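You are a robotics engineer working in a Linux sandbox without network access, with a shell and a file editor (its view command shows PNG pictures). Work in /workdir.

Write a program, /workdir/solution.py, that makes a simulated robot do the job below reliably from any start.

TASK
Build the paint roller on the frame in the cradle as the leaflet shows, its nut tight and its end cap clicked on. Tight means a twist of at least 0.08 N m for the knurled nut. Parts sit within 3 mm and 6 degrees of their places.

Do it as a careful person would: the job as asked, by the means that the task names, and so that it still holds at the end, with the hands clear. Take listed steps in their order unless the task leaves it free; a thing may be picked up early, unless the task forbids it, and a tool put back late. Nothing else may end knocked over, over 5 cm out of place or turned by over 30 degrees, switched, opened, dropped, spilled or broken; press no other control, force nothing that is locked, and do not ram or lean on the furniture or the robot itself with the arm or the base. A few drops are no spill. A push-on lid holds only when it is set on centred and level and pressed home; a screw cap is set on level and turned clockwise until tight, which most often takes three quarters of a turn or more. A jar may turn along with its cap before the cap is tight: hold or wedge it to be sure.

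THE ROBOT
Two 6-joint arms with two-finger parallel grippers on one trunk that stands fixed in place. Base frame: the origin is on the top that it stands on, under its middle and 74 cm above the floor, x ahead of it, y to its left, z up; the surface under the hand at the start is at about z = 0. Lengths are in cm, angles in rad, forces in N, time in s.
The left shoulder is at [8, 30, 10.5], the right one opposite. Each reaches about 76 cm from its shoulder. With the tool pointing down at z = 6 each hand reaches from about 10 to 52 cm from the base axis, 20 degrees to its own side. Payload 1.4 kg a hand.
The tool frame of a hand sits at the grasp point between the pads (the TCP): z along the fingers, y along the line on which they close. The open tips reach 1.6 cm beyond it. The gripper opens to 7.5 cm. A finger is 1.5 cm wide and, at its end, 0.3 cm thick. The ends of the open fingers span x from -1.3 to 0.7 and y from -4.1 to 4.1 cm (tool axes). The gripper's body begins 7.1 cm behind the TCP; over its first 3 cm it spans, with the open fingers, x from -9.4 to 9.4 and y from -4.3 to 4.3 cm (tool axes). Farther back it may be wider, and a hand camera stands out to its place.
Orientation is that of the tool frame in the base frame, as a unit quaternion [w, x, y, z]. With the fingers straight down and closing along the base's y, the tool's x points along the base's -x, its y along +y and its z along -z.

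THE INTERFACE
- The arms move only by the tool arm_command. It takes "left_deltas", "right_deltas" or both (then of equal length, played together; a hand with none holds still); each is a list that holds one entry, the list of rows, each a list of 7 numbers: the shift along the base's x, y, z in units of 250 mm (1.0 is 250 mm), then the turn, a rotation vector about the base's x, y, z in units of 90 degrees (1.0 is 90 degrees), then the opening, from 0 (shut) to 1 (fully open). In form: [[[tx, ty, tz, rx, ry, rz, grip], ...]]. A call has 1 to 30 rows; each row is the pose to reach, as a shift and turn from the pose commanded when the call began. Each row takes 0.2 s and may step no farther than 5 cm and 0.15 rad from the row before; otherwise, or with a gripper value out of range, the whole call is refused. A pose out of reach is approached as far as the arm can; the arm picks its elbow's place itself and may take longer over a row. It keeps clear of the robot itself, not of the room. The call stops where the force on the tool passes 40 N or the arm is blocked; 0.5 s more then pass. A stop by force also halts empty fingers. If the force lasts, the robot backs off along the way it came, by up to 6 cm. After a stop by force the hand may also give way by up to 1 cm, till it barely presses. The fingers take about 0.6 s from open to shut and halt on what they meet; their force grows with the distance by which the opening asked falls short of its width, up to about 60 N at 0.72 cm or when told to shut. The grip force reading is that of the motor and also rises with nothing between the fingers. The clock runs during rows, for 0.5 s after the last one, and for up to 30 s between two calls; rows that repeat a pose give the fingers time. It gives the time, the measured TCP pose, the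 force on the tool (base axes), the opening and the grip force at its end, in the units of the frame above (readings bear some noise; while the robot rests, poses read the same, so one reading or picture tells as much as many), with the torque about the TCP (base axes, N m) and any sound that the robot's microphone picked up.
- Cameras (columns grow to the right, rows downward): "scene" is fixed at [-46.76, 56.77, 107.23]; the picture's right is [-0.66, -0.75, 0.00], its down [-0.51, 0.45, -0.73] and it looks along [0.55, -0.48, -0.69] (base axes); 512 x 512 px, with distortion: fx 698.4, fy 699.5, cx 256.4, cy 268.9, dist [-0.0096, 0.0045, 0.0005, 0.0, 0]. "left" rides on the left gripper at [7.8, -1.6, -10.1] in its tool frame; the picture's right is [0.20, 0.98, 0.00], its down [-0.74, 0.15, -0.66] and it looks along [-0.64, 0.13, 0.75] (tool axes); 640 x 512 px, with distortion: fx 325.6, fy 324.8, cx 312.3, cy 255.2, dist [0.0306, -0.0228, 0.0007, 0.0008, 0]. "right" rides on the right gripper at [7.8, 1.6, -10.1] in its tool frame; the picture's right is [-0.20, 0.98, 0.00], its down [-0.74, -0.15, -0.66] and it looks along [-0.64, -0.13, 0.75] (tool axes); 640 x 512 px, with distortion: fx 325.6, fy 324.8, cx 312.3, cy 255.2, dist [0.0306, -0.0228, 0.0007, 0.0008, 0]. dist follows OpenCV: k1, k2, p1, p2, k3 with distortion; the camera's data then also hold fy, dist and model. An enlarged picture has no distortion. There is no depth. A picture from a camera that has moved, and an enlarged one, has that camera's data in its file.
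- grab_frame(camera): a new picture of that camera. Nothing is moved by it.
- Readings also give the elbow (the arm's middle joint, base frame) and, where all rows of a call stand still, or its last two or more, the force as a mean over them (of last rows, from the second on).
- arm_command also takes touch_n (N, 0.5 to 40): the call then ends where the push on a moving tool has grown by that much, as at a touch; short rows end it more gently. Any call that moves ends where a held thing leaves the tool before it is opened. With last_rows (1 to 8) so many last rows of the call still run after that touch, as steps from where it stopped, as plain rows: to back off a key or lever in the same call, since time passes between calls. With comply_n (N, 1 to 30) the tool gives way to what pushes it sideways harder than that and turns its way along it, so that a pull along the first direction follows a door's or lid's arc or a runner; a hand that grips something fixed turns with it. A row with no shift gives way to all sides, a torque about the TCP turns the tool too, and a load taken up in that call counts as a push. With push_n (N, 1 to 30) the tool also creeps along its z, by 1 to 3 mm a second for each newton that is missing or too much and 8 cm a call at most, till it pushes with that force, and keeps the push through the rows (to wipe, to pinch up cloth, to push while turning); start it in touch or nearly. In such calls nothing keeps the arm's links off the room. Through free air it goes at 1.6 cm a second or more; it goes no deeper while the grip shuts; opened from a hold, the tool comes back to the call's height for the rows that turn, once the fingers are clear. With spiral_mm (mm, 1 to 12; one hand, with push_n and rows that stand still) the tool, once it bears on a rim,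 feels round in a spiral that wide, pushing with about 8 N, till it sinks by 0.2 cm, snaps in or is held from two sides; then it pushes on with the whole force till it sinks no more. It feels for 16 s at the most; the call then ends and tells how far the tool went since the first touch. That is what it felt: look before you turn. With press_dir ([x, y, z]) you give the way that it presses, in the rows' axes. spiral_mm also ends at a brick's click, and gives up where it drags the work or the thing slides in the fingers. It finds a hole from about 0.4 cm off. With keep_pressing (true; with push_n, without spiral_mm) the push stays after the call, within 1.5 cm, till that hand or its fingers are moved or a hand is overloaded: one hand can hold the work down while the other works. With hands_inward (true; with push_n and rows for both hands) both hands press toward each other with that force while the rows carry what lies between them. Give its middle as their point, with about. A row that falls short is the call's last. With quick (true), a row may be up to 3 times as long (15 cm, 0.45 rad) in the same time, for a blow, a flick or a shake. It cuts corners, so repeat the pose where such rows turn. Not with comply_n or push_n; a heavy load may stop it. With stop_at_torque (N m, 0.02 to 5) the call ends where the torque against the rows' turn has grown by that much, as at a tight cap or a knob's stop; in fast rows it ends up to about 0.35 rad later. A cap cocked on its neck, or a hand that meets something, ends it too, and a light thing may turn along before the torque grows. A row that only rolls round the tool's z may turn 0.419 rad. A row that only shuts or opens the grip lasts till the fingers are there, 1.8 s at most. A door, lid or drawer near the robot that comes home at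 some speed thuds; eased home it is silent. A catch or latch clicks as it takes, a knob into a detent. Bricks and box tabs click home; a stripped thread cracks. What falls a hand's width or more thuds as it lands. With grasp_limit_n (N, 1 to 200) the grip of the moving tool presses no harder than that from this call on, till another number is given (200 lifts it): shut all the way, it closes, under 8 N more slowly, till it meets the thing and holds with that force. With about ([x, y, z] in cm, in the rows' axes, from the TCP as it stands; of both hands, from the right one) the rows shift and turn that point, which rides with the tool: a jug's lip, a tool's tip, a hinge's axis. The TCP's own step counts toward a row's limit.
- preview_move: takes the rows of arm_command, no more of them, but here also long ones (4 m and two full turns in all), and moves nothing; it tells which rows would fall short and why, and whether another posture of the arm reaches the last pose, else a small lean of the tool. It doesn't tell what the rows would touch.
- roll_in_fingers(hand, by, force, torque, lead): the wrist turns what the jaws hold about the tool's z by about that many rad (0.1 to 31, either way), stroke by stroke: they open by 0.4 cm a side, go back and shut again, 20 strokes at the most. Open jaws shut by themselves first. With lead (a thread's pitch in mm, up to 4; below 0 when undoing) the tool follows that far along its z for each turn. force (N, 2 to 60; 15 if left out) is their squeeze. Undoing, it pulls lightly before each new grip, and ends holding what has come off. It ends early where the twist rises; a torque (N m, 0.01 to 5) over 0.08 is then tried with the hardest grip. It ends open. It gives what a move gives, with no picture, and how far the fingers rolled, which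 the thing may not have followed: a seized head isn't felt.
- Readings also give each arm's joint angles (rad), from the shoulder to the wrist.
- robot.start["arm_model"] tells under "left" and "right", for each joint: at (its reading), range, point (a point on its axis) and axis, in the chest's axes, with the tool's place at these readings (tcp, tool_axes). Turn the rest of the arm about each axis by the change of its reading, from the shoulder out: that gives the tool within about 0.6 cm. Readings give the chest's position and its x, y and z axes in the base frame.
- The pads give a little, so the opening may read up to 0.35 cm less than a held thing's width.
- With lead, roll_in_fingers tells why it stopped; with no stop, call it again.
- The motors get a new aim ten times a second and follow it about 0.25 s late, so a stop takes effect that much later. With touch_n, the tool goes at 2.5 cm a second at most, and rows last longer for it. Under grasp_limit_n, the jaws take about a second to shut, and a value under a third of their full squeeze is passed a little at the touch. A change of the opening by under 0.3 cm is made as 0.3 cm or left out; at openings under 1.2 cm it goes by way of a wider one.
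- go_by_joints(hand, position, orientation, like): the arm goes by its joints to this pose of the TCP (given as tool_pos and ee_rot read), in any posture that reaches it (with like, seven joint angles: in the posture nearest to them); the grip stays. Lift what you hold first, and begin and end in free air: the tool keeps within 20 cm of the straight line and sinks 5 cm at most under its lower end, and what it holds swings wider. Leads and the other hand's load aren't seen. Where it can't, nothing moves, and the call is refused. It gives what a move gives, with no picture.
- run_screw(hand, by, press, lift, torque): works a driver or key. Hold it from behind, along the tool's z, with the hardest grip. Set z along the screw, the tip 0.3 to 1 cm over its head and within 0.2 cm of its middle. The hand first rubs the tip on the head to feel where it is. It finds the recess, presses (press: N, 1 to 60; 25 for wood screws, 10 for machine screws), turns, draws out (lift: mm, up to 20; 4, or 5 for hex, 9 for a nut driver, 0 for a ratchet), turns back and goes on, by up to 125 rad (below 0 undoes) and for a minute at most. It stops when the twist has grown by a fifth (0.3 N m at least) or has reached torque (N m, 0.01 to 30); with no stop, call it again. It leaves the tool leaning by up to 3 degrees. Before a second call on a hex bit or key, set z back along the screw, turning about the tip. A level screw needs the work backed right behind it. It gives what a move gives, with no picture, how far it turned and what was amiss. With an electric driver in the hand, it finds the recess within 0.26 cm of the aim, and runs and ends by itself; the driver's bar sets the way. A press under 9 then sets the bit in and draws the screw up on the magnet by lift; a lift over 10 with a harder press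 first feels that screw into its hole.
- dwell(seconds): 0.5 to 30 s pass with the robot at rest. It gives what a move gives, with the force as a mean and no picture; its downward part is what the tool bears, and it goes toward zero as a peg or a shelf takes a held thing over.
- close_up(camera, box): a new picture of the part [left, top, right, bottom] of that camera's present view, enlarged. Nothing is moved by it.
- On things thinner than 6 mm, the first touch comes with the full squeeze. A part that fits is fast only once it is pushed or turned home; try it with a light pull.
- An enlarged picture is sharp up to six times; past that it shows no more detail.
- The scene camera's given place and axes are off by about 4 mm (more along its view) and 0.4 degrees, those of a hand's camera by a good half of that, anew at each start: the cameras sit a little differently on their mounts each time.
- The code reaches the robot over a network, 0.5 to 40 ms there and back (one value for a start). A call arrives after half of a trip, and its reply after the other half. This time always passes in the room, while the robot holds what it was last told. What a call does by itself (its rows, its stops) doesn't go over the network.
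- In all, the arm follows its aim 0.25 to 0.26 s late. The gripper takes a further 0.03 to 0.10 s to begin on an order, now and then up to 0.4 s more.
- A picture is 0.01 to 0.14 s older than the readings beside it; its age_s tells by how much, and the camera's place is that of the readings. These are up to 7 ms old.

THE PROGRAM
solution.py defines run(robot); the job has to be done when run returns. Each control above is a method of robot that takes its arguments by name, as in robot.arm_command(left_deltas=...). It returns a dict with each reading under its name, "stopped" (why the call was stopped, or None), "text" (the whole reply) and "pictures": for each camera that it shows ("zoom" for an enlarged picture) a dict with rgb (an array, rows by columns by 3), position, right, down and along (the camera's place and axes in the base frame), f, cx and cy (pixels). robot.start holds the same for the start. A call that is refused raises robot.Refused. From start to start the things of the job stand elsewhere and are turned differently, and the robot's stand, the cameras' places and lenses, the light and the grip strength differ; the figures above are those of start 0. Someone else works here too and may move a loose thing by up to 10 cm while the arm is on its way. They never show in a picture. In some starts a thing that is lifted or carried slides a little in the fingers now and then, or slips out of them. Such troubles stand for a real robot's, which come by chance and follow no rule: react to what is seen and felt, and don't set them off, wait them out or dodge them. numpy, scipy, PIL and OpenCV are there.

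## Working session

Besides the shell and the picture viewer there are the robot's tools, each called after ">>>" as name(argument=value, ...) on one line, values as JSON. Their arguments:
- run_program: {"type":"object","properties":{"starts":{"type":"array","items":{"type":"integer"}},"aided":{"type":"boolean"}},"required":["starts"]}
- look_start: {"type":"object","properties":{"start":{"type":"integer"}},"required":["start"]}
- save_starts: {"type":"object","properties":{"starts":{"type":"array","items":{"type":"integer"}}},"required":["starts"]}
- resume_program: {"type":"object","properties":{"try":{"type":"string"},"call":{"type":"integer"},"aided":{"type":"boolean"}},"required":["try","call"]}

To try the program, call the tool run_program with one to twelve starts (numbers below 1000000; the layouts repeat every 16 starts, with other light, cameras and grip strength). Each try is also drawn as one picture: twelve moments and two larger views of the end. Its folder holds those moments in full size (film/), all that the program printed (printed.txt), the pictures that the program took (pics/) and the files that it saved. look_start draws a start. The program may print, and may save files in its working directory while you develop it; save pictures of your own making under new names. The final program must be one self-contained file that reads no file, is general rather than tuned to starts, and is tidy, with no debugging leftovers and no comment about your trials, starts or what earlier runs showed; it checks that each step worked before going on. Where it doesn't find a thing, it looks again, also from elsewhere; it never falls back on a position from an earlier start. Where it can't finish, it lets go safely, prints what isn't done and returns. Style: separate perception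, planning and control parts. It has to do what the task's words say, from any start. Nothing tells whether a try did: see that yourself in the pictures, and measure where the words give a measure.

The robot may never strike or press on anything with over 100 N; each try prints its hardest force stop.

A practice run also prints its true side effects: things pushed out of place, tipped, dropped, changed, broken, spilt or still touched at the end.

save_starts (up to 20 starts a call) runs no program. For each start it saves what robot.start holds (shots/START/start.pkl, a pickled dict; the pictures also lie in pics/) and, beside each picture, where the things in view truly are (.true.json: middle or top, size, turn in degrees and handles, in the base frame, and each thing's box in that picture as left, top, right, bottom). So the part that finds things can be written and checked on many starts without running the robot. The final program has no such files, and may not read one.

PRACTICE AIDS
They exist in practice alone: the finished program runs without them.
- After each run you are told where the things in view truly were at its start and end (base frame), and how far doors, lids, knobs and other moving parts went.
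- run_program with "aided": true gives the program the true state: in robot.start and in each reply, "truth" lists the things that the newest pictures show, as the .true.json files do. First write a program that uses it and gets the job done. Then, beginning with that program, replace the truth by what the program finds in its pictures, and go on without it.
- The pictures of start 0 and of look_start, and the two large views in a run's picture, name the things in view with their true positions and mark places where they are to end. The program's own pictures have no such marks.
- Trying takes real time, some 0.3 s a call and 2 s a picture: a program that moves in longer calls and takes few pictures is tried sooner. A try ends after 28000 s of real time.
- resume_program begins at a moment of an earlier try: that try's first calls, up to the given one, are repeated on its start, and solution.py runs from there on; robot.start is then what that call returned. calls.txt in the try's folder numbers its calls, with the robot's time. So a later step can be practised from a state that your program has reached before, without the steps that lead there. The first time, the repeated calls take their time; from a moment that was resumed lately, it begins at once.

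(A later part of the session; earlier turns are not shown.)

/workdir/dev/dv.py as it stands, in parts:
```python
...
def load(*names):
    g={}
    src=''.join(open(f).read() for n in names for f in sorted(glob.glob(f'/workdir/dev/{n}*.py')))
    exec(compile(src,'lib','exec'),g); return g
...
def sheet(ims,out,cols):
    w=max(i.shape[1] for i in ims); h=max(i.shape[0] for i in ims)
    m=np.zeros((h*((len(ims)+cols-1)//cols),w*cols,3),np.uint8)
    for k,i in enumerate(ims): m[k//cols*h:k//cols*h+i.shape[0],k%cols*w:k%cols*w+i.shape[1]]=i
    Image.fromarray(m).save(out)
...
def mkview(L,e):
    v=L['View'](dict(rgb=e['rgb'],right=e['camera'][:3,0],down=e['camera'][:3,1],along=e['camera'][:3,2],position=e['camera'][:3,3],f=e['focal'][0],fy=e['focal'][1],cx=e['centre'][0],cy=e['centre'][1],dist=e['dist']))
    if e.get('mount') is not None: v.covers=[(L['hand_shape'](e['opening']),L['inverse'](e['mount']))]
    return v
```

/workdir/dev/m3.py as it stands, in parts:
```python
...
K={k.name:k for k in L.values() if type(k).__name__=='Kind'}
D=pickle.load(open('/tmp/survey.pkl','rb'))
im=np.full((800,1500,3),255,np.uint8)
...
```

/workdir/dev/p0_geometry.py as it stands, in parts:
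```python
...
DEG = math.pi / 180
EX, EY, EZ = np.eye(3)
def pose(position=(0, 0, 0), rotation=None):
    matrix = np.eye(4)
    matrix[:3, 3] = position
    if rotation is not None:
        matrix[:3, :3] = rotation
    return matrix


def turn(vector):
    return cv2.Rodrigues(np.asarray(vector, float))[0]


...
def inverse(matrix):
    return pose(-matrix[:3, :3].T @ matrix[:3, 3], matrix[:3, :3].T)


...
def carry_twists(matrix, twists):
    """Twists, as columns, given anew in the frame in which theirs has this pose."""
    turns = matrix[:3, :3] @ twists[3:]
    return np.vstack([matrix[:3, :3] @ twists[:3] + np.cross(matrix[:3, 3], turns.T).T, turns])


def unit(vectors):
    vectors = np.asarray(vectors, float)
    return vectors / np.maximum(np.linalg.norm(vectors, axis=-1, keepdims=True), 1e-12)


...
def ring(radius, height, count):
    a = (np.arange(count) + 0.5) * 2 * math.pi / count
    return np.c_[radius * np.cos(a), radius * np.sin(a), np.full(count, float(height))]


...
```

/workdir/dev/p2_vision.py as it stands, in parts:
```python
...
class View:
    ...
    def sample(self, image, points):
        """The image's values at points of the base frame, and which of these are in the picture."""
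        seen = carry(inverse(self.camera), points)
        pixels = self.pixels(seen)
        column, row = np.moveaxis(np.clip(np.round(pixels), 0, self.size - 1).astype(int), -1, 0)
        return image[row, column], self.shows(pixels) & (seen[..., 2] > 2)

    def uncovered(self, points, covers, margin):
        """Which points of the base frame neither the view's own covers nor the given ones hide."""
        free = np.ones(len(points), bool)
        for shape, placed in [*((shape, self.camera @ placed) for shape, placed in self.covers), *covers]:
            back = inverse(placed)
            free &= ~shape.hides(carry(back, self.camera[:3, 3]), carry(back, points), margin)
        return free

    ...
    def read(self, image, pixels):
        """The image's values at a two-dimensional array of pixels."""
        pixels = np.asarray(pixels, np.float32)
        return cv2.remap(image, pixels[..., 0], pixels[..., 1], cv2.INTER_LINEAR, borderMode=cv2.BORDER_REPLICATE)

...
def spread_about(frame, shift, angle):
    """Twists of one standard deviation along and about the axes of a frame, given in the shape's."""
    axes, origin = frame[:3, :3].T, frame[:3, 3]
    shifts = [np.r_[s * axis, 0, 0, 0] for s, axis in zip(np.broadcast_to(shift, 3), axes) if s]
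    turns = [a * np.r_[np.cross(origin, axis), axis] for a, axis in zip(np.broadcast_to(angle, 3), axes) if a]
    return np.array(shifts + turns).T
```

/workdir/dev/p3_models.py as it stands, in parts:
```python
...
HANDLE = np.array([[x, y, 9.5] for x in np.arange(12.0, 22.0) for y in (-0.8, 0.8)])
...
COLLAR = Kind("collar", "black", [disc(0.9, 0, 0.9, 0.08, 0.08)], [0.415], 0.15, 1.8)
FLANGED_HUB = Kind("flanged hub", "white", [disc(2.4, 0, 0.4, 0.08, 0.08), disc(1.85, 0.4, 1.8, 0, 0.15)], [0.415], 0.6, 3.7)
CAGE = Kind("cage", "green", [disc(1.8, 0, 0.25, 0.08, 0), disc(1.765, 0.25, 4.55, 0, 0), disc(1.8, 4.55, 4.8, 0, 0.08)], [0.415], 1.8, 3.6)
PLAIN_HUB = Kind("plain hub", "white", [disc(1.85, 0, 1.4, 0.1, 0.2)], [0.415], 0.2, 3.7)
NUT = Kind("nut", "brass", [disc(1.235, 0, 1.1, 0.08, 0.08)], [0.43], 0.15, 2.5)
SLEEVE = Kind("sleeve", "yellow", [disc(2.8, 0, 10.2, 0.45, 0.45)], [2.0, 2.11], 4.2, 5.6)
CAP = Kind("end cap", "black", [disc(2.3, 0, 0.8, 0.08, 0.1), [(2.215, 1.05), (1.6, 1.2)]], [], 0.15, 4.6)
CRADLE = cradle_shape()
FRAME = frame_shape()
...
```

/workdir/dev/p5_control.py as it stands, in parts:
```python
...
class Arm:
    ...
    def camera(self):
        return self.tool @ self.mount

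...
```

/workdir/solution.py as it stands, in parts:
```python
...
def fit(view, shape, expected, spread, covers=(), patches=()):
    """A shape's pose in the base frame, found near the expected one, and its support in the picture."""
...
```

View /tmp/a.png

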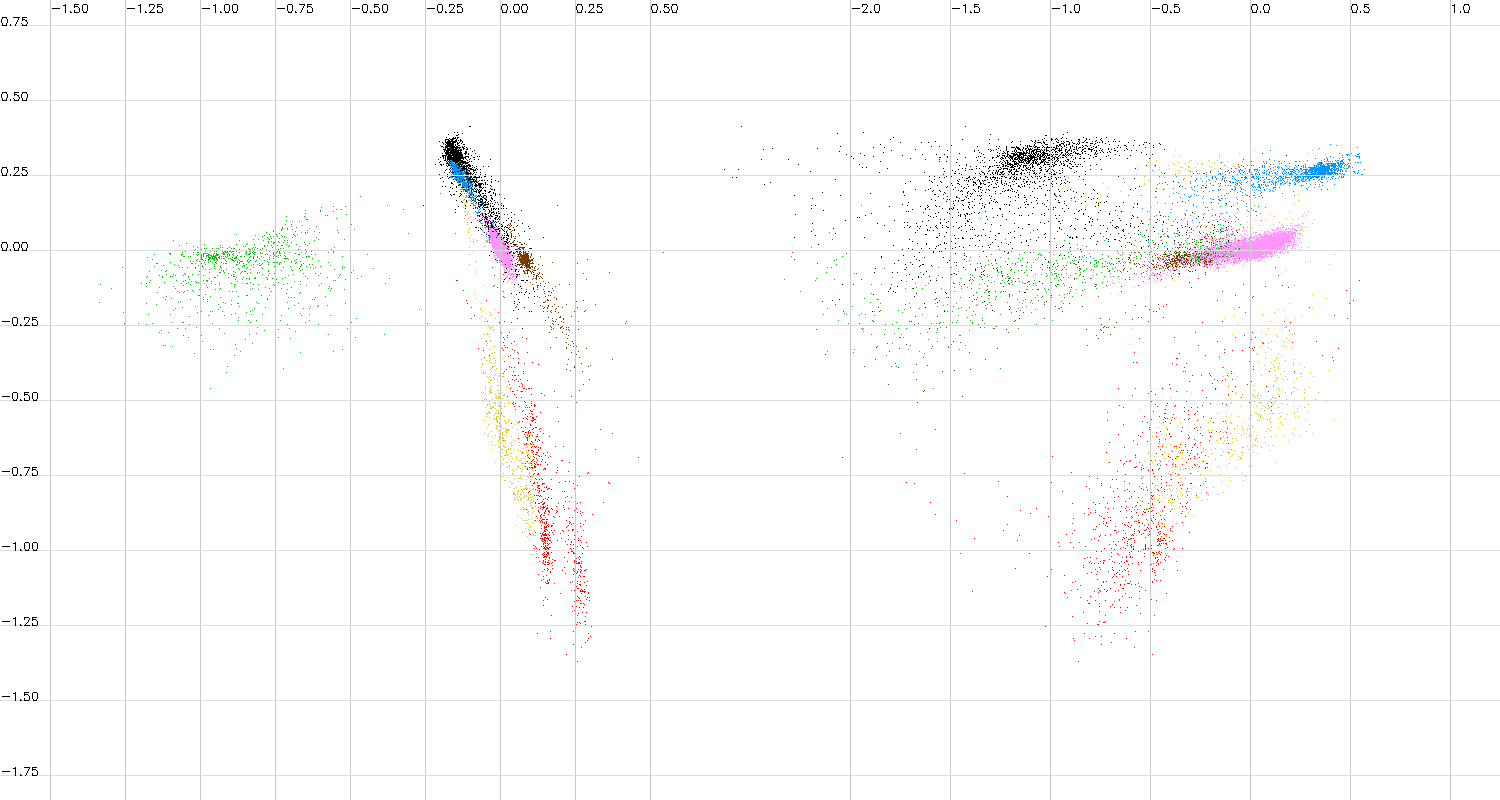

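```bash
cd /workdir; cat > dev/p4_bench.py <<'E'


# ======================================================================================
# Perception: finding the cradle and the parts on the table
# ======================================================================================

def table_grid(step, xs=(4, 56), ys=(-37, 37)):
    return np.stack(np.meshgrid(np.arange(*xs, step), np.arange(*ys, step), 0.0), -1).reshape(-1, 3)


def colour_masks(view):
    """Which pixels have which colour, judged against the table's."""
    points = table_grid(1.5, (10, 46), (-28, 28))
    colours, shown = view.sample(view.smooth, points)
    shown &= view.uncovered(points, [], 0.2)
    woody = shown & (colours[:, 0] > 1.25 * colours[:, 2] + 4) & (colours[:, 0] > colours[:, 1])
    table = np.median(colours[woody] if woody.any() else colours, axis=0)
    red, light, blue = np.log((view.smooth + 8) / (table + 8)).transpose(2, 0, 1)
    warm, cool = red - light, blue - light
    grey = cool - 0.1 * light
    return {"table": (np.abs(grey) < 0.1) & (np.abs(warm) < 0.07) & (light > -0.8),
            "black": (light < -0.55) & ((grey > 0.1) | (light < -1.1)) & (warm > -0.35) & (warm < 0.1),
            "white": (light > -0.55) & (grey > 0.11) & (warm > -0.35),
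            "green": (warm < -0.4) & (cool < 0.25),
            "yellow": (cool < -0.22) & (warm < -0.33 * cool) & (warm > -0.25)}


def silhouette_match(view, mask, kind, feet):
    """How well a colour fills the outline of a part at each place, and ends there; 1 at best."""
    around = np.linspace(-0.5, 0.5, 7) * math.pi
    near, far = np.c_[np.cos(around), np.sin(around), 0 * around], np.c_[-np.cos(around), np.sin(around), 0 * around]
    top = kind.height * EZ
    inside = np.vstack([(kind.radius - 0.25) * near + 0.2 * EZ, (kind.width / 2 - 0.25) * near + top / 2,
                        (kind.width / 2 - 0.3) * np.vstack([near, far[1:-1]]) + top])
    outside = (kind.radius + 0.35) * np.vstack([near, near[[0, -1]], far]) + np.repeat([0, 0.5, 1], [7, 2, 7])[:, None] * top
    toward = unit((view.camera[:3, 3] - feet) * [1, 1, 0])
    axes = np.stack([toward, np.cross(EZ, toward), np.broadcast_to(EZ, toward.shape)], 1)
    filled, shown = view.sample(mask, feet[:, None] + inside @ axes)
    spilt, shown_around = view.sample(mask, feet[:, None] + outside @ axes)
    return (filled & shown).mean(1) - 2 * (spilt & shown_around).mean(1) - (~shown_around).mean(1)


class Part:
    def __init__(self, kind, foot):
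        self.kind, self.foot = kind, foot


class Bench:
    """What is known of the table: the cradle, the spindle with the parts on it, and the loose parts."""

    def __init__(self):
        self.cradle = self.spindle = None
        self.stack, self.loose = [], []

    @property
    def covers(self):
        return [(FRAME, self.cradle), *((kind.shape, self.spindle @ raised(height)) for kind, height in self.stack)]

    def find_cradle(self, view):
        """Looks for the green handle all over the table, then for the cradle's edges around it."""
        green = colour_masks(view)["green"]
        places = table_grid(1.0, (15, 60))
        places = places[np.logical_and(*view.sample(green, places + HANDLE[0, 2] * EZ))]
        middle, guesses = HANDLE.mean(0) * [1, 1, 0], []
        beside = np.vstack([(HANDLE - middle) * [1, 3, 1], (HANDLE[[0, 1, -2, -1]] - middle) * [1.8, 1, 1]])
        for heading in np.arange(-180, 180, 6) * DEG if len(places) else []:
            axes = turn(heading * EZ)
            on, off = (view.sample(green, places[:, None] + points @ axes.T)[0].mean(1) for points in (HANDLE - middle, beside))
            guesses.append(((on - off).max(), pose(places[(on - off).argmax()] - axes @ middle, axes)))
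        fits = []
        for _, guess in sorted(guesses, key=lambda guess: -guess[0])[:6]:
            spread = np.c_[spread_about(pose(middle), (0.7, 0.7, 0), (0, 0, 3 * DEG)), self._doubt(view, guess)]
            fits.append(fit(view, CRADLE, guess, spread, [(FRAME, guess)], [(HANDLE, self._patch(green))]))
        placed, support = max(fits, key=lambda found: found[1], default=(None, 0.0))
        if support > 0.55:
            self.cradle = self.spindle = pose(placed[:3, 3] * [1, 1, 0], turn(math.atan2(placed[1, 0], placed[0, 0]) * EZ))
        return support

    def register(self, view, covers=()):
        """Corrects a view's camera by the cradle in it; tells whether that worked."""
        patches = [(HANDLE, self._patch(colour_masks(view)["green"]))]
        placed, support = fit(view, CRADLE, self.cradle, self._doubt(view, self.cradle), [*self.covers, *covers], patches)
        if support > 0.55:
            view.camera = self.cradle @ inverse(placed) @ view.camera
        return support > 0.55

    @staticmethod
    def _doubt(view, placed):
        return carry_twists(inverse(placed) @ view.camera, view.doubt)

    @staticmethod
    def _patch(mask):
        return 0.15 * cv2.GaussianBlur(mask.astype(np.float32), (0, 0), 2)

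    def find_parts(self, views, kinds):
        """Brings the loose parts up to date; kinds lists one entry for each that there should be."""
        masks = [colour_masks(view) for view in views]
        found = [(merit, Part(kind, foot)) for kind in dict.fromkeys(kinds) for merit, foot in self._places(views, masks, kind)]
        wanted, self.loose = list(kinds), []
        for merit, part in sorted(found, key=lambda entry: -entry[0]):
            gaps = [np.linalg.norm(part.foot - other.foot) - other.kind.radius for other in self.loose]
            if part.kind in wanted and min(gaps, default=math.inf) > part.kind.radius - 0.5:
                wanted.remove(part.kind)
                self.loose.append(part); part.merit = merit
        return wanted

    def _places(self, views, masks, kind):
        """Where a part of this kind may stand: what speaks for it in the views, less what speaks against."""
        feet, covers = table_grid(0.3), [(CRADLE, self.cradle), *self.covers]
        middles, merit = feet + kind.height / 2 * EZ, np.zeros(len(feet))
        for view, mask in zip(views, masks):
            rim = unit((view.camera[:3, 3] - feet) * [1, 1, 0]) * (kind.width / 2 - 0.35)
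            cells = np.flatnonzero(np.logical_and(*view.sample(mask[kind.colour], middles + rim)))
            match = silhouette_match(view, mask[kind.colour], kind, feet[cells])
            cells, match = cells[match > 0.4], match[match > 0.4]
            merit[cells] += (match - 0.4) / 0.6 * view.uncovered(middles[cells], covers, 0.1)
        places = []
        while merit.max() > 0.25 and len(places) < 6:
            close = np.linalg.norm(feet - feet[merit.argmax()], axis=1) < 1.5
            places.append([merit.max(), np.average(feet[close], 0, merit[close] ** 2)])
            merit[close] = 0
        for known in (part.foot for part in self.loose if part.kind is kind):
            same = [place for place in places if np.linalg.norm(place[1] - known) < 1.5] or [[0.0, known]]
            places = [place for place in places if place is not same[0]] + [[same[0][0] + 0.8, same[0][1]]]
        for place in places:
            around = place[1] + np.vstack([ring(r, kind.height / 2, 10) for r in (0.3, kind.radius, kind.radius + 0.7)])
            for view, mask in zip(views, masks):
                place[0] -= 2 * (np.logical_and(*view.sample(mask["table"], around)).mean() > 0.95)
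        return [place for place in places if place[0] > 0.3]
E
python3 - <<'E'
s=open('/workdir/dev/p3_models.py').read()
s=s.replace('"nut", "brass"','"nut", "yellow"'); open('/workdir/dev/p3_models.py','w').write(s)
s=open('/workdir/dev/p0_geometry.py').read()
s=s.replace('''def turn(vector):''','''def raised(height):
    return pose(height * EZ)


def turn(vector):''',1); open('/workdir/dev/p0_geometry.py','w').write(s)
E
cat > dev/m4.py <<'E'
import sys; sys.path.insert(0,'/workdir/dev')
from dv import *
L=load('p0','p1','p2','p3','p4','p5'); globals().update(L)
K={k.name:k for k in L.values() if type(k).__name__=='Kind'}
ALL=[COLLAR,FLANGED_HUB,CAGE,PLAIN_HUB,COLLAR,NUT,SLEEVE,CAP]
D=pickle.load(open('/tmp/survey.pkl','rb'))
def rep(b,parts):
    o=[]
    for p in b.loose:
        d=min(np.linalg.norm(p.foot[:2]-c[:2]) for n,c in parts if n==p.kind.name)
        o.append('%s %.1f/%.1f'%(p.kind.name[:3],d,p.merit)+('!!(%.0f,%.0f)'%tuple(p.foot[:2]) if d>1.2 else ''))
    return ' '.join(o)
for s,(W,parts,views) in D.items():
    vs=[mkview(L,e) for e in views]; b=Bench(); b.cradle=b.spindle=W; t=time.time()
    miss=b.find_parts(vs,ALL); print(s,'%.1fs'%(time.time()-t),rep(b,parts),[k.name for k in miss])
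    if len(sys.argv)>1:
      for i,v in enumerate(vs):
        b.loose=[]; b.find_parts([v],ALL); r=rep(b,parts)
        if '!!' in r or i==0: print('   ',i,r)
E
python3 dev/m4.py 1
```

```text
16 1.3s fla 0.2/7.7 col 0.1/7.3 nut 0.0/6.9 end 0.1/6.7 col 0.2/4.9 cag 0.1/3.1 pla 0.1/3.0 sle 0.2/0.7 []
    0 col 0.1/1.0 col 0.2/1.0 fla 0.3/1.0 cag 0.1/1.0 pla 0.1/1.0 nut 0.1/1.0 end 0.1/0.9
    2 fla 0.2/1.0 end 0.1/1.0 col 0.3/0.9 nut 0.1/0.8 col 18.3/0.4!!(25,34)
    3 fla 0.3/1.0 cag 0.1/1.0 nut 0.1/1.0 pla 0.1/0.9 end 0.2/0.9 col 12.5/0.4!!(29,25)
    4 col 0.0/1.0 pla 0.1/1.0 nut 0.1/1.0 end 0.2/0.9 fla 0.4/0.6 col 17.8/0.4!!(54,2)
17 1.2s col 0.0/8.4 nut 0.1/6.9 cag 0.0/5.3 pla 0.1/4.9 fla 0.3/4.8 end 0.2/3.7 col 0.1/3.4 sle 0.1/0.9 []
    0 col 0.1/1.0 col 0.1/1.0 fla 0.3/1.0 end 0.2/1.0 cag 0.1/0.9 nut 0.1/0.9 pla 0.3/0.7 sle 0.1/0.4
18 1.3s col 0.1/7.5 fla 0.1/7.3 pla 0.1/5.9 cag 0.0/5.8 col 0.1/4.7 end 0.0/2.6 nut 0.1/0.9 sle 0.1/0.8 []
    0 col 0.0/1.0 fla 0.3/1.0 pla 0.1/1.0 col 0.1/0.9 nut 0.1/0.9 cag 0.1/0.8 sle 0.1/0.4
    3 col 0.1/1.0 col 0.1/1.0 pla 0.1/1.0 cag 0.1/0.7 end 15.0/0.5!!(26,-32)
    4 cag 0.0/1.0 col 0.1/0.9 fla 0.5/0.9 end 0.7/0.9 sle 0.2/0.4 col 16.8/0.3!!(13,-22)
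    6 col 0.1/1.0 cag 0.1/0.8 pla 0.8/0.4 col 33.0/0.4!!(52,-4)
    8 col 0.1/1.0 fla 0.2/1.0 pla 0.0/1.0 col 0.3/0.9 end 40.1/0.5!!(14,4)
    9 col 0.1/1.0 fla 0.2/1.0 pla 0.1/1.0 cag 0.1/0.8 nut 56.6/0.3!!(55,17)
    10 col 0.1/0.8 fla 0.0/0.8 col 34.1/0.6!!(52,3)
    11 end 0.2/1.0 fla 0.2/0.9 col 34.7/0.4!!(53,4)
19 1.0s nut 0.1/9.5 fla 0.3/6.1 end 0.1/6.0 col 0.1/5.9 col 0.0/5.2 cag 0.0/5.2 pla 0.1/2.7 sle 0.1/0.7 []
    0 col 0.0/1.0 col 0.1/1.0 fla 0.3/1.0 pla 0.1/1.0 end 0.2/1.0 nut 0.2/0.9 cag 0.0/0.9 sle 0.1/0.4
    2 col 0.3/1.0 nut 0.2/1.0 end 0.1/0.9 fla 16.2/0.4!!(51,13) cag 0.3/0.4
    8 end 0.1/1.0 fla 0.5/0.9 nut 0.2/0.9 cag 0.1/0.7 col 49.4/0.4!!(17,32)
    10 nut 0.2/0.9 cag 0.1/0.8 pla 20.1/0.8!!(19,11) fla 0.4/0.7
20 1.2s fla 0.2/7.1 cag 0.1/5.6 nut 0.0/4.7 col 0.1/4.2 pla 0.1/4.2 col 0.2/4.0 end 0.3/3.3 sle 0.3/0.7 []
    0 col 0.1/1.0 pla 0.1/1.0 end 0.1/1.0 fla 0.3/0.9 nut 0.1/0.9 cag 0.2/0.4 col 29.3/0.3!!(47,-5)
    3 col 0.2/1.0 col 0.1/1.0 fla 0.3/1.0 end 0.3/1.0 nut 25.4/0.3!!(36,7)
    8 nut 0.2/1.0 fla 0.3/0.9 pla 0.1/0.9 col 21.3/0.8!!(41,33)
21 1.0s pla 0.1/7.4 col 0.1/7.2 cag 0.1/6.0 col 0.1/5.8 fla 0.2/5.1 nut 0.0/5.1 end 0.0/2.2 sle 0.1/1.3 []
    0 col 0.1/1.0 col 0.1/1.0 fla 0.2/0.9 cag 0.1/0.9 nut 0.2/0.9 pla 0.2/0.8 sle 0.1/0.5
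    3 col 0.1/1.0 fla 0.3/1.0 nut 0.1/0.9 pla 0.2/0.7 col 15.2/0.6!!(27,34) sle 0.2/0.4
    8 col 0.2/0.9 fla 0.2/0.9 cag 0.1/0.9 nut 0.1/0.9 col 0.3/0.9 pla 39.7/0.3!!(4,21)
    9 end 0.1/1.0 col 0.1/0.9 cag 0.1/0.9 nut 0.1/0.9 fla 27.2/0.5!!(41,8)
22 1.0s col 0.0/8.7 fla 0.2/7.3 col 0.0/7.1 nut 0.1/5.6 pla 0.1/5.5 end 0.0/4.2 cag 0.2/2.5 ['sleeve']
    0 col 0.1/1.0 cag 0.1/1.0 pla 0.2/1.0 end 0.2/0.9
23 1.0s col 0.1/8.7 pla 0.1/8.7 nut 0.1/7.6 cag 0.1/7.2 col 0.1/6.6 fla 0.1/4.3 end 0.1/4.1 sle 0.3/0.5 []
    0 col 0.0/1.0 col 0.1/1.0 fla 0.1/1.0 pla 0.1/1.0 nut 0.1/1.0 cag 0.1/0.9 end 0.2/0.7
    5 col 0.1/1.0 cag 0.0/1.0 col 0.0/0.9 nut 0.1/0.9 end 0.3/0.8 fla 30.4/0.6!!(39,-11)
    7 col 0.1/1.0 fla 41.4/0.3!!(55,1)
```

```bash
cd /workdir; python3 - <<'E'
s=open('/workdir/dev/p4_bench.py').read()
a=s.index('def silhouette_match'); b=s.index('class Part')
s=s[:a]+'''def silhouette_match(view, masks, kind, feet):
    """How well a part's colour fills its outline at each place and ends there, on bare table; 1 at best."""
    around = np.linspace(-0.5, 0.5, 7) * math.pi
    near, far = np.c_[np.cos(around), np.sin(around), 0 * around], np.c_[-np.cos(around), np.sin(around), 0 * around]
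    top = kind.height * EZ
    inside = np.vstack([(kind.radius - 0.25) * near + 0.05 * top + 0.1 * EZ, (kind.width / 2 - 0.3) * near + top / 2,
                        (kind.width / 2 - 0.3) * np.vstack([near, far[1:-1]]) + 0.96 * top])
    outside = (kind.radius + 0.35) * np.vstack([near, near[[0, -1]], far]) + np.repeat([0, 0.5, 1], [7, 2, 7])[:, None] * top
    toward = unit((view.camera[:3, 3] - feet) * [1, 1, 0])
    axes = np.stack([toward, np.cross(EZ, toward), np.broadcast_to(EZ, toward.shape)], 1)

    def share(mask, points):
        return np.logical_and(*view.sample(mask, feet[:, None] + points @ axes)).mean(1)

    colour, bare = masks[kind.colour], share(masks["table"], (kind.radius + 1) * near)
    return share(colour, inside) - 2 * (1 - share(~colour, outside)) - np.maximum(0.5 - bare, 0)


'''+s[b:]
s=s.replace("silhouette_match(view, mask[kind.colour], kind","silhouette_match(view, mask, kind")
open('/workdir/dev/p4_bench.py','w').write(s)
E
python3 dev/m4.py 1 | cut -c1-150; python3 - <<'E'
import sys; sys.path.insert(0,'/workdir/dev')
from dv import *
L=load('p0','p1','p2','p3','p4','p5'); globals().update(L)
D=pickle.load(open('/tmp/survey.pkl','rb')); ims=[]
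for s,i in ((22,0),(22,2),(16,1),(23,0),(20,1),(18,8)):
    v=mkview(L,D[s][2][i]); m=colour_masks(v); im=v.rgb.astype(np.uint8)//2
    for k,c in (('table',(150,120,150)),('black',(0,0,255)),('white',(255,255,255)),('green',(0,255,0)),('yellow',(255,255,0))): im[m[k]]=c
    ims.append(cv2.resize(im,None,fx=.75,fy=.75,interpolation=cv2.INTER_AREA))
sheet(ims,'/tmp/a.png',3)
E
```

```text
16 1.2s fla 0.2/7.7 col 0.1/7.4 nut 0.0/7.0 end 0.1/6.6 col 0.1/3.9 cag 0.1/3.0 pla 0.1/2.9 sle 0.2/1.9 []
    0 col 0.1/1.0 col 0.1/1.0 fla 0.3/1.0 cag 0.1/1.0 pla 0.1/1.0 nut 0.1/1.0 end 0.1/0.9
    3 fla 0.3/1.0 cag 0.1/1.0 nut 0.1/1.0 pla 0.1/0.9 end 0.2/0.9 col 12.5/0.4!!(29,25)
    4 col 0.0/1.0 pla 0.1/1.0 nut 0.1/1.0 end 0.2/0.9 fla 0.4/0.6 col 17.7/0.3!!(54,2)
17 1.1s col 0.0/8.0 nut 0.2/6.5 cag 0.0/6.4 pla 0.0/4.9 fla 0.3/4.4 end 0.2/3.7 col 0.1/2.9 sle 0.2/1.7 []
    0 col 0.1/1.0 col 0.1/1.0 fla 0.3/1.0 cag 0.1/1.0 nut 0.2/1.0 end 0.2/1.0 pla 0.2/0.7 sle 0.1/0.6
18 1.5s col 0.1/7.5 fla 0.1/6.9 pla 0.1/5.9 cag 0.0/5.8 col 0.1/4.9 end 0.0/2.6 sle 0.2/1.6 nut 0.1/0.9 []
    0 col 0.0/1.0 fla 0.3/1.0 cag 0.1/1.0 pla 0.1/1.0 col 0.1/0.9 nut 0.1/0.9 sle 0.1/0.6
    3 col 0.1/1.0 cag 0.1/1.0 pla 0.1/1.0 col 0.1/0.9 sle 0.1/0.6 end 15.0/0.5!!(26,-32)
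19 1.1s nut 0.1/9.7 cag 0.1/6.2 end 0.1/6.2 fla 0.3/6.1 col 0.1/5.4 col 0.0/5.3 pla 0.1/2.7 sle 0.2/1.3 []
    0 col 0.0/1.0 fla 0.3/1.0 cag 0.0/1.0 pla 0.1/1.0 nut 0.2/1.0 end 0.2/1.0 col 0.1/0.9 sle 0.0/0.5
    2 col 0.3/1.0 nut 0.2/0.9 end 0.1/0.9 cag 0.3/0.6 fla 16.1/0.5!!(51,13) sle 0.5/0.5
    10 cag 0.1/0.9 nut 0.1/0.9 pla 20.1/0.8!!(19,11) fla 0.4/0.7
20 1.2s fla 0.2/7.2 cag 0.1/6.7 nut 0.0/4.5 col 0.1/4.2 pla 0.1/4.2 col 0.2/3.9 end 0.3/3.1 sle 0.2/1.3 []
    0 pla 0.1/1.0 end 0.1/1.0 col 0.1/0.9 fla 0.3/0.9 nut 0.1/0.9 cag 0.1/0.5
21 1.0s pla 0.1/7.7 col 0.1/7.4 cag 0.1/6.6 col 0.1/6.0 fla 0.2/4.9 nut 0.0/4.7 sle 0.1/2.7 end 0.0/2.3 []
    0 col 0.1/1.0 col 0.2/1.0 cag 0.1/1.0 fla 0.2/0.9 pla 0.3/0.8 nut 0.2/0.8 sle 0.2/0.6
    3 col 0.1/1.0 fla 0.2/1.0 nut 0.1/0.9 pla 0.2/0.7 sle 0.2/0.5 col 11.4/0.4!!(31,-25)
    9 cag 0.1/1.0 nut 0.1/1.0 end 0.2/1.0 col 0.1/0.9 sle 0.0/0.6 fla 27.2/0.5!!(41,8)
22 1.1s col 0.1/8.7 col 0.1/7.1 fla 0.1/7.1 nut 0.1/5.7 pla 0.2/5.6 end 0.0/4.1 cag 0.1/2.6 sle 0.5/1.0 []
    0 cag 0.0/1.0 pla 0.2/1.0 end 0.1/1.0 col 0.1/0.9
    8 col 0.1/1.0 fla 0.4/1.0 nut 0.2/0.9 end 0.2/0.9 col 0.4/0.7 sle 0.4/0.5 pla 48.0/0.3!!(4,21)
23 1.0s col 0.1/8.7 pla 0.1/8.7 nut 0.1/7.4 cag 0.1/7.1 col 0.1/6.6 end 0.1/4.3 fla 0.1/3.8 sle 0.2/1.1 []
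    0 col 0.0/1.0 col 0.1/1.0 fla 0.1/1.0 pla 0.1/1.0 nut 0.1/1.0 cag 0.2/0.9 end 0.2/0.7
    2 pla 0.1/1.0 col 0.1/0.9 fla 0.2/0.9 cag 0.1/0.9 nut 0.1/0.9 end 0.1/0.9 col 0.1/0.5 sle 4.2/0.5!!(18,12)
    5 col 0.2/1.0 cag 0.1/1.0 nut 0.2/1.0 col 0.0/0.9 end 0.2/0.9 fla 30.4/0.6!!(39,-11)
```

View /tmp/a.png

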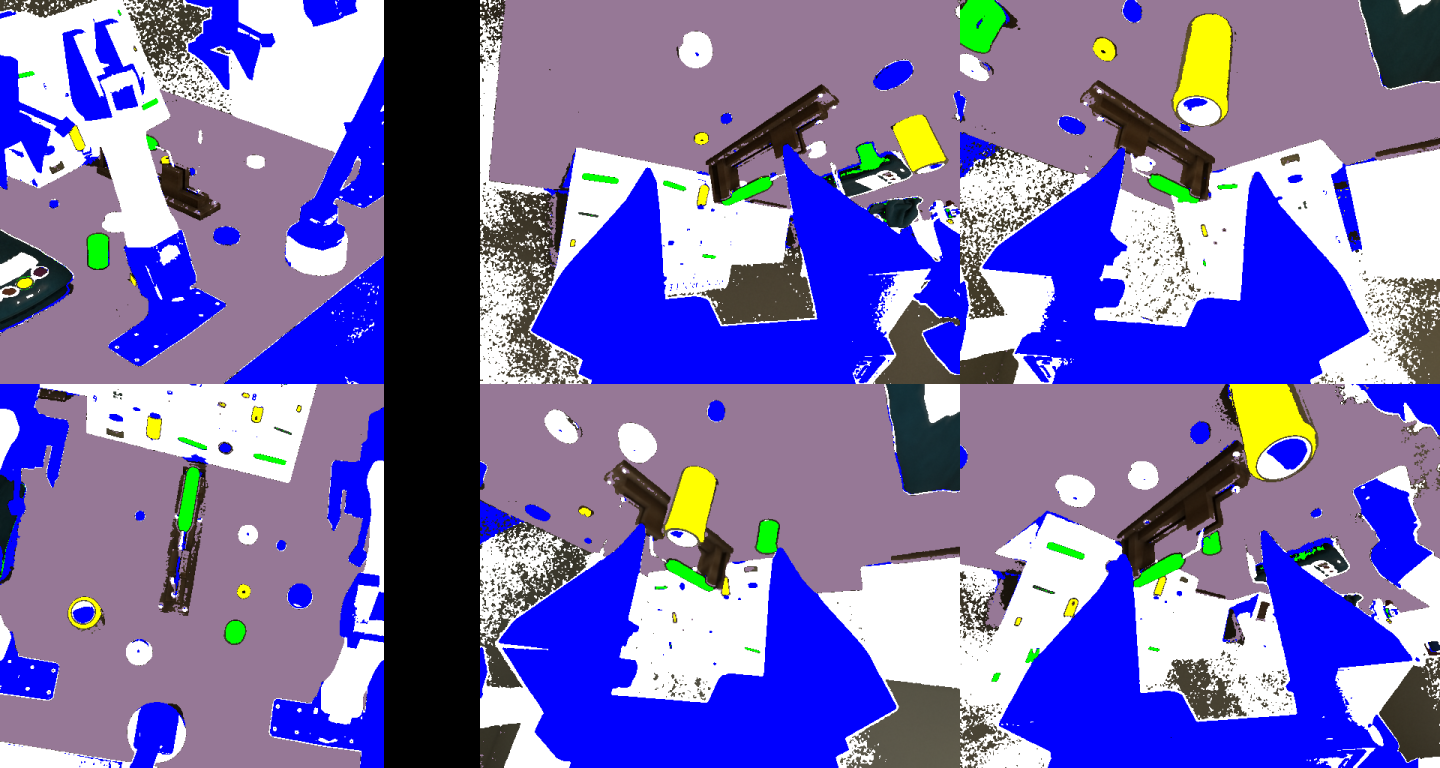

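```bash
cd /workdir; ls -la . dev; wc -l dev/*.py; cat dev/build.py
```

```text
.:
total 72
drwxr-xr-x  7 agent agent  4096 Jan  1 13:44 .
drwxr-xr-x 22 root  root   4096 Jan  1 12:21 ..
drwxr-xr-x  2 agent agent  4096 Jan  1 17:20 dev
drwxr-xr-x  2 agent agent  4096 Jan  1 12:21 pics
drwxr-xr-x 31 agent agent  4096 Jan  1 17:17 runs
drwxr-xr-x 18 agent agent  4096 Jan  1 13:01 shots
-rw-r--r--  1 agent agent 38353 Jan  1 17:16 solution.py
drwxr-xr-x  3 agent agent  4096 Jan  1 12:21 start0

dev:
total 156
drwxr-xr-x 2 agent agent  4096 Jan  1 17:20 .
drwxr-xr-x 7 agent agent  4096 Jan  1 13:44 ..
-rw-r--r-- 1 agent agent  1682 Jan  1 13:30 base0.py
-rw-r--r-- 1 agent agent   281 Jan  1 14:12 build.py
-rw-r--r-- 1 agent agent  2551 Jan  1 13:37 c1.py
-rw-r--r-- 1 agent agent  3166 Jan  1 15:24 c2.py
-rw-r--r-- 1 agent agent   696 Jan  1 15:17 cmp.py
-rw-r--r-- 1 agent agent  1399 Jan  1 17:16 collect.py
-rw-r--r-- 1 agent agent  1159 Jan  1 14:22 db.py
-rw-r--r-- 1 agent agent  3829 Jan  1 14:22 dv.py
-rw-r--r-- 1 agent agent  2189 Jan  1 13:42 f2.py
-rw-r--r-- 1 agent agent  2585 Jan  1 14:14 k1.py
-rw-r--r-- 1 agent agent   649 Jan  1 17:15 m1.py
-rw-r--r-- 1 agent agent  1811 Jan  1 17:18 m2.py
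-rw-r--r-- 1 agent agent  1718 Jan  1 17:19 m3.py
-rw-r--r-- 1 agent agent   939 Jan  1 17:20 m4.py
-rw-r--r-- 1 agent agent   676 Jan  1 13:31 mont.py
-rw-r--r-- 1 agent agent  6176 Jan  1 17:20 p0_geometry.py
-rw-r--r-- 1 agent agent  2722 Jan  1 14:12 p1_kin.py
-rw-r--r-- 1 agent agent 11995 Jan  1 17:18 p2_vision.py
-rw-r--r-- 1 agent agent  4770 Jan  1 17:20 p3_models.py
-rw-r--r-- 1 agent agent  7501 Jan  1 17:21 p4_bench.py
-rw-r--r-- 1 agent agent  8692 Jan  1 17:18 p5_control.py
-rw-r--r-- 1 agent agent  3389 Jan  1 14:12 p6_planning.py
-rw-r--r-- 1 agent agent  1375 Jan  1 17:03 r.py
-rw-r--r-- 1 agent agent  1279 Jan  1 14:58 s1.py
-rw-r--r-- 1 agent agent   941 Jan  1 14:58 show.py
-rw-r--r-- 1 agent agent  4428 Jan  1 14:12 t1.py
-rw-r--r-- 1 agent agent  9429 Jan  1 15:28 t2.py
   33 dev/base0.py
    5 dev/build.py
   41 dev/c1.py
   41 dev/c2.py
   11 dev/cmp.py
   18 dev/collect.py
   17 dev/db.py
   70 dev/dv.py
   37 dev/f2.py
   39 dev/k1.py
   11 dev/m1.py
   25 dev/m2.py
   24 dev/m3.py
   19 dev/m4.py
   14 dev/mont.py
  164 dev/p0_geometry.py
   58 dev/p1_kin.py
  227 dev/p2_vision.py
   91 dev/p3_models.py
  132 dev/p4_bench.py
  195 dev/p5_control.py
   70 dev/p6_planning.py
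   17 dev/r.py
   21 dev/s1.py
   19 dev/show.py
   75 dev/t1.py
  139 dev/t2.py
 1613 total
import sys,glob
src=''.join(open(f).read() for f in sorted(glob.glob('/workdir/dev/p[0-9]_*.py')))
for f in sys.argv[1:]: src+='\n\n'+open('/workdir/dev/'+f).read()
open('/workdir/solution.py','w').write(src)
compile(src,'solution.py','exec'); print(len(src.splitlines()),'lines')
```

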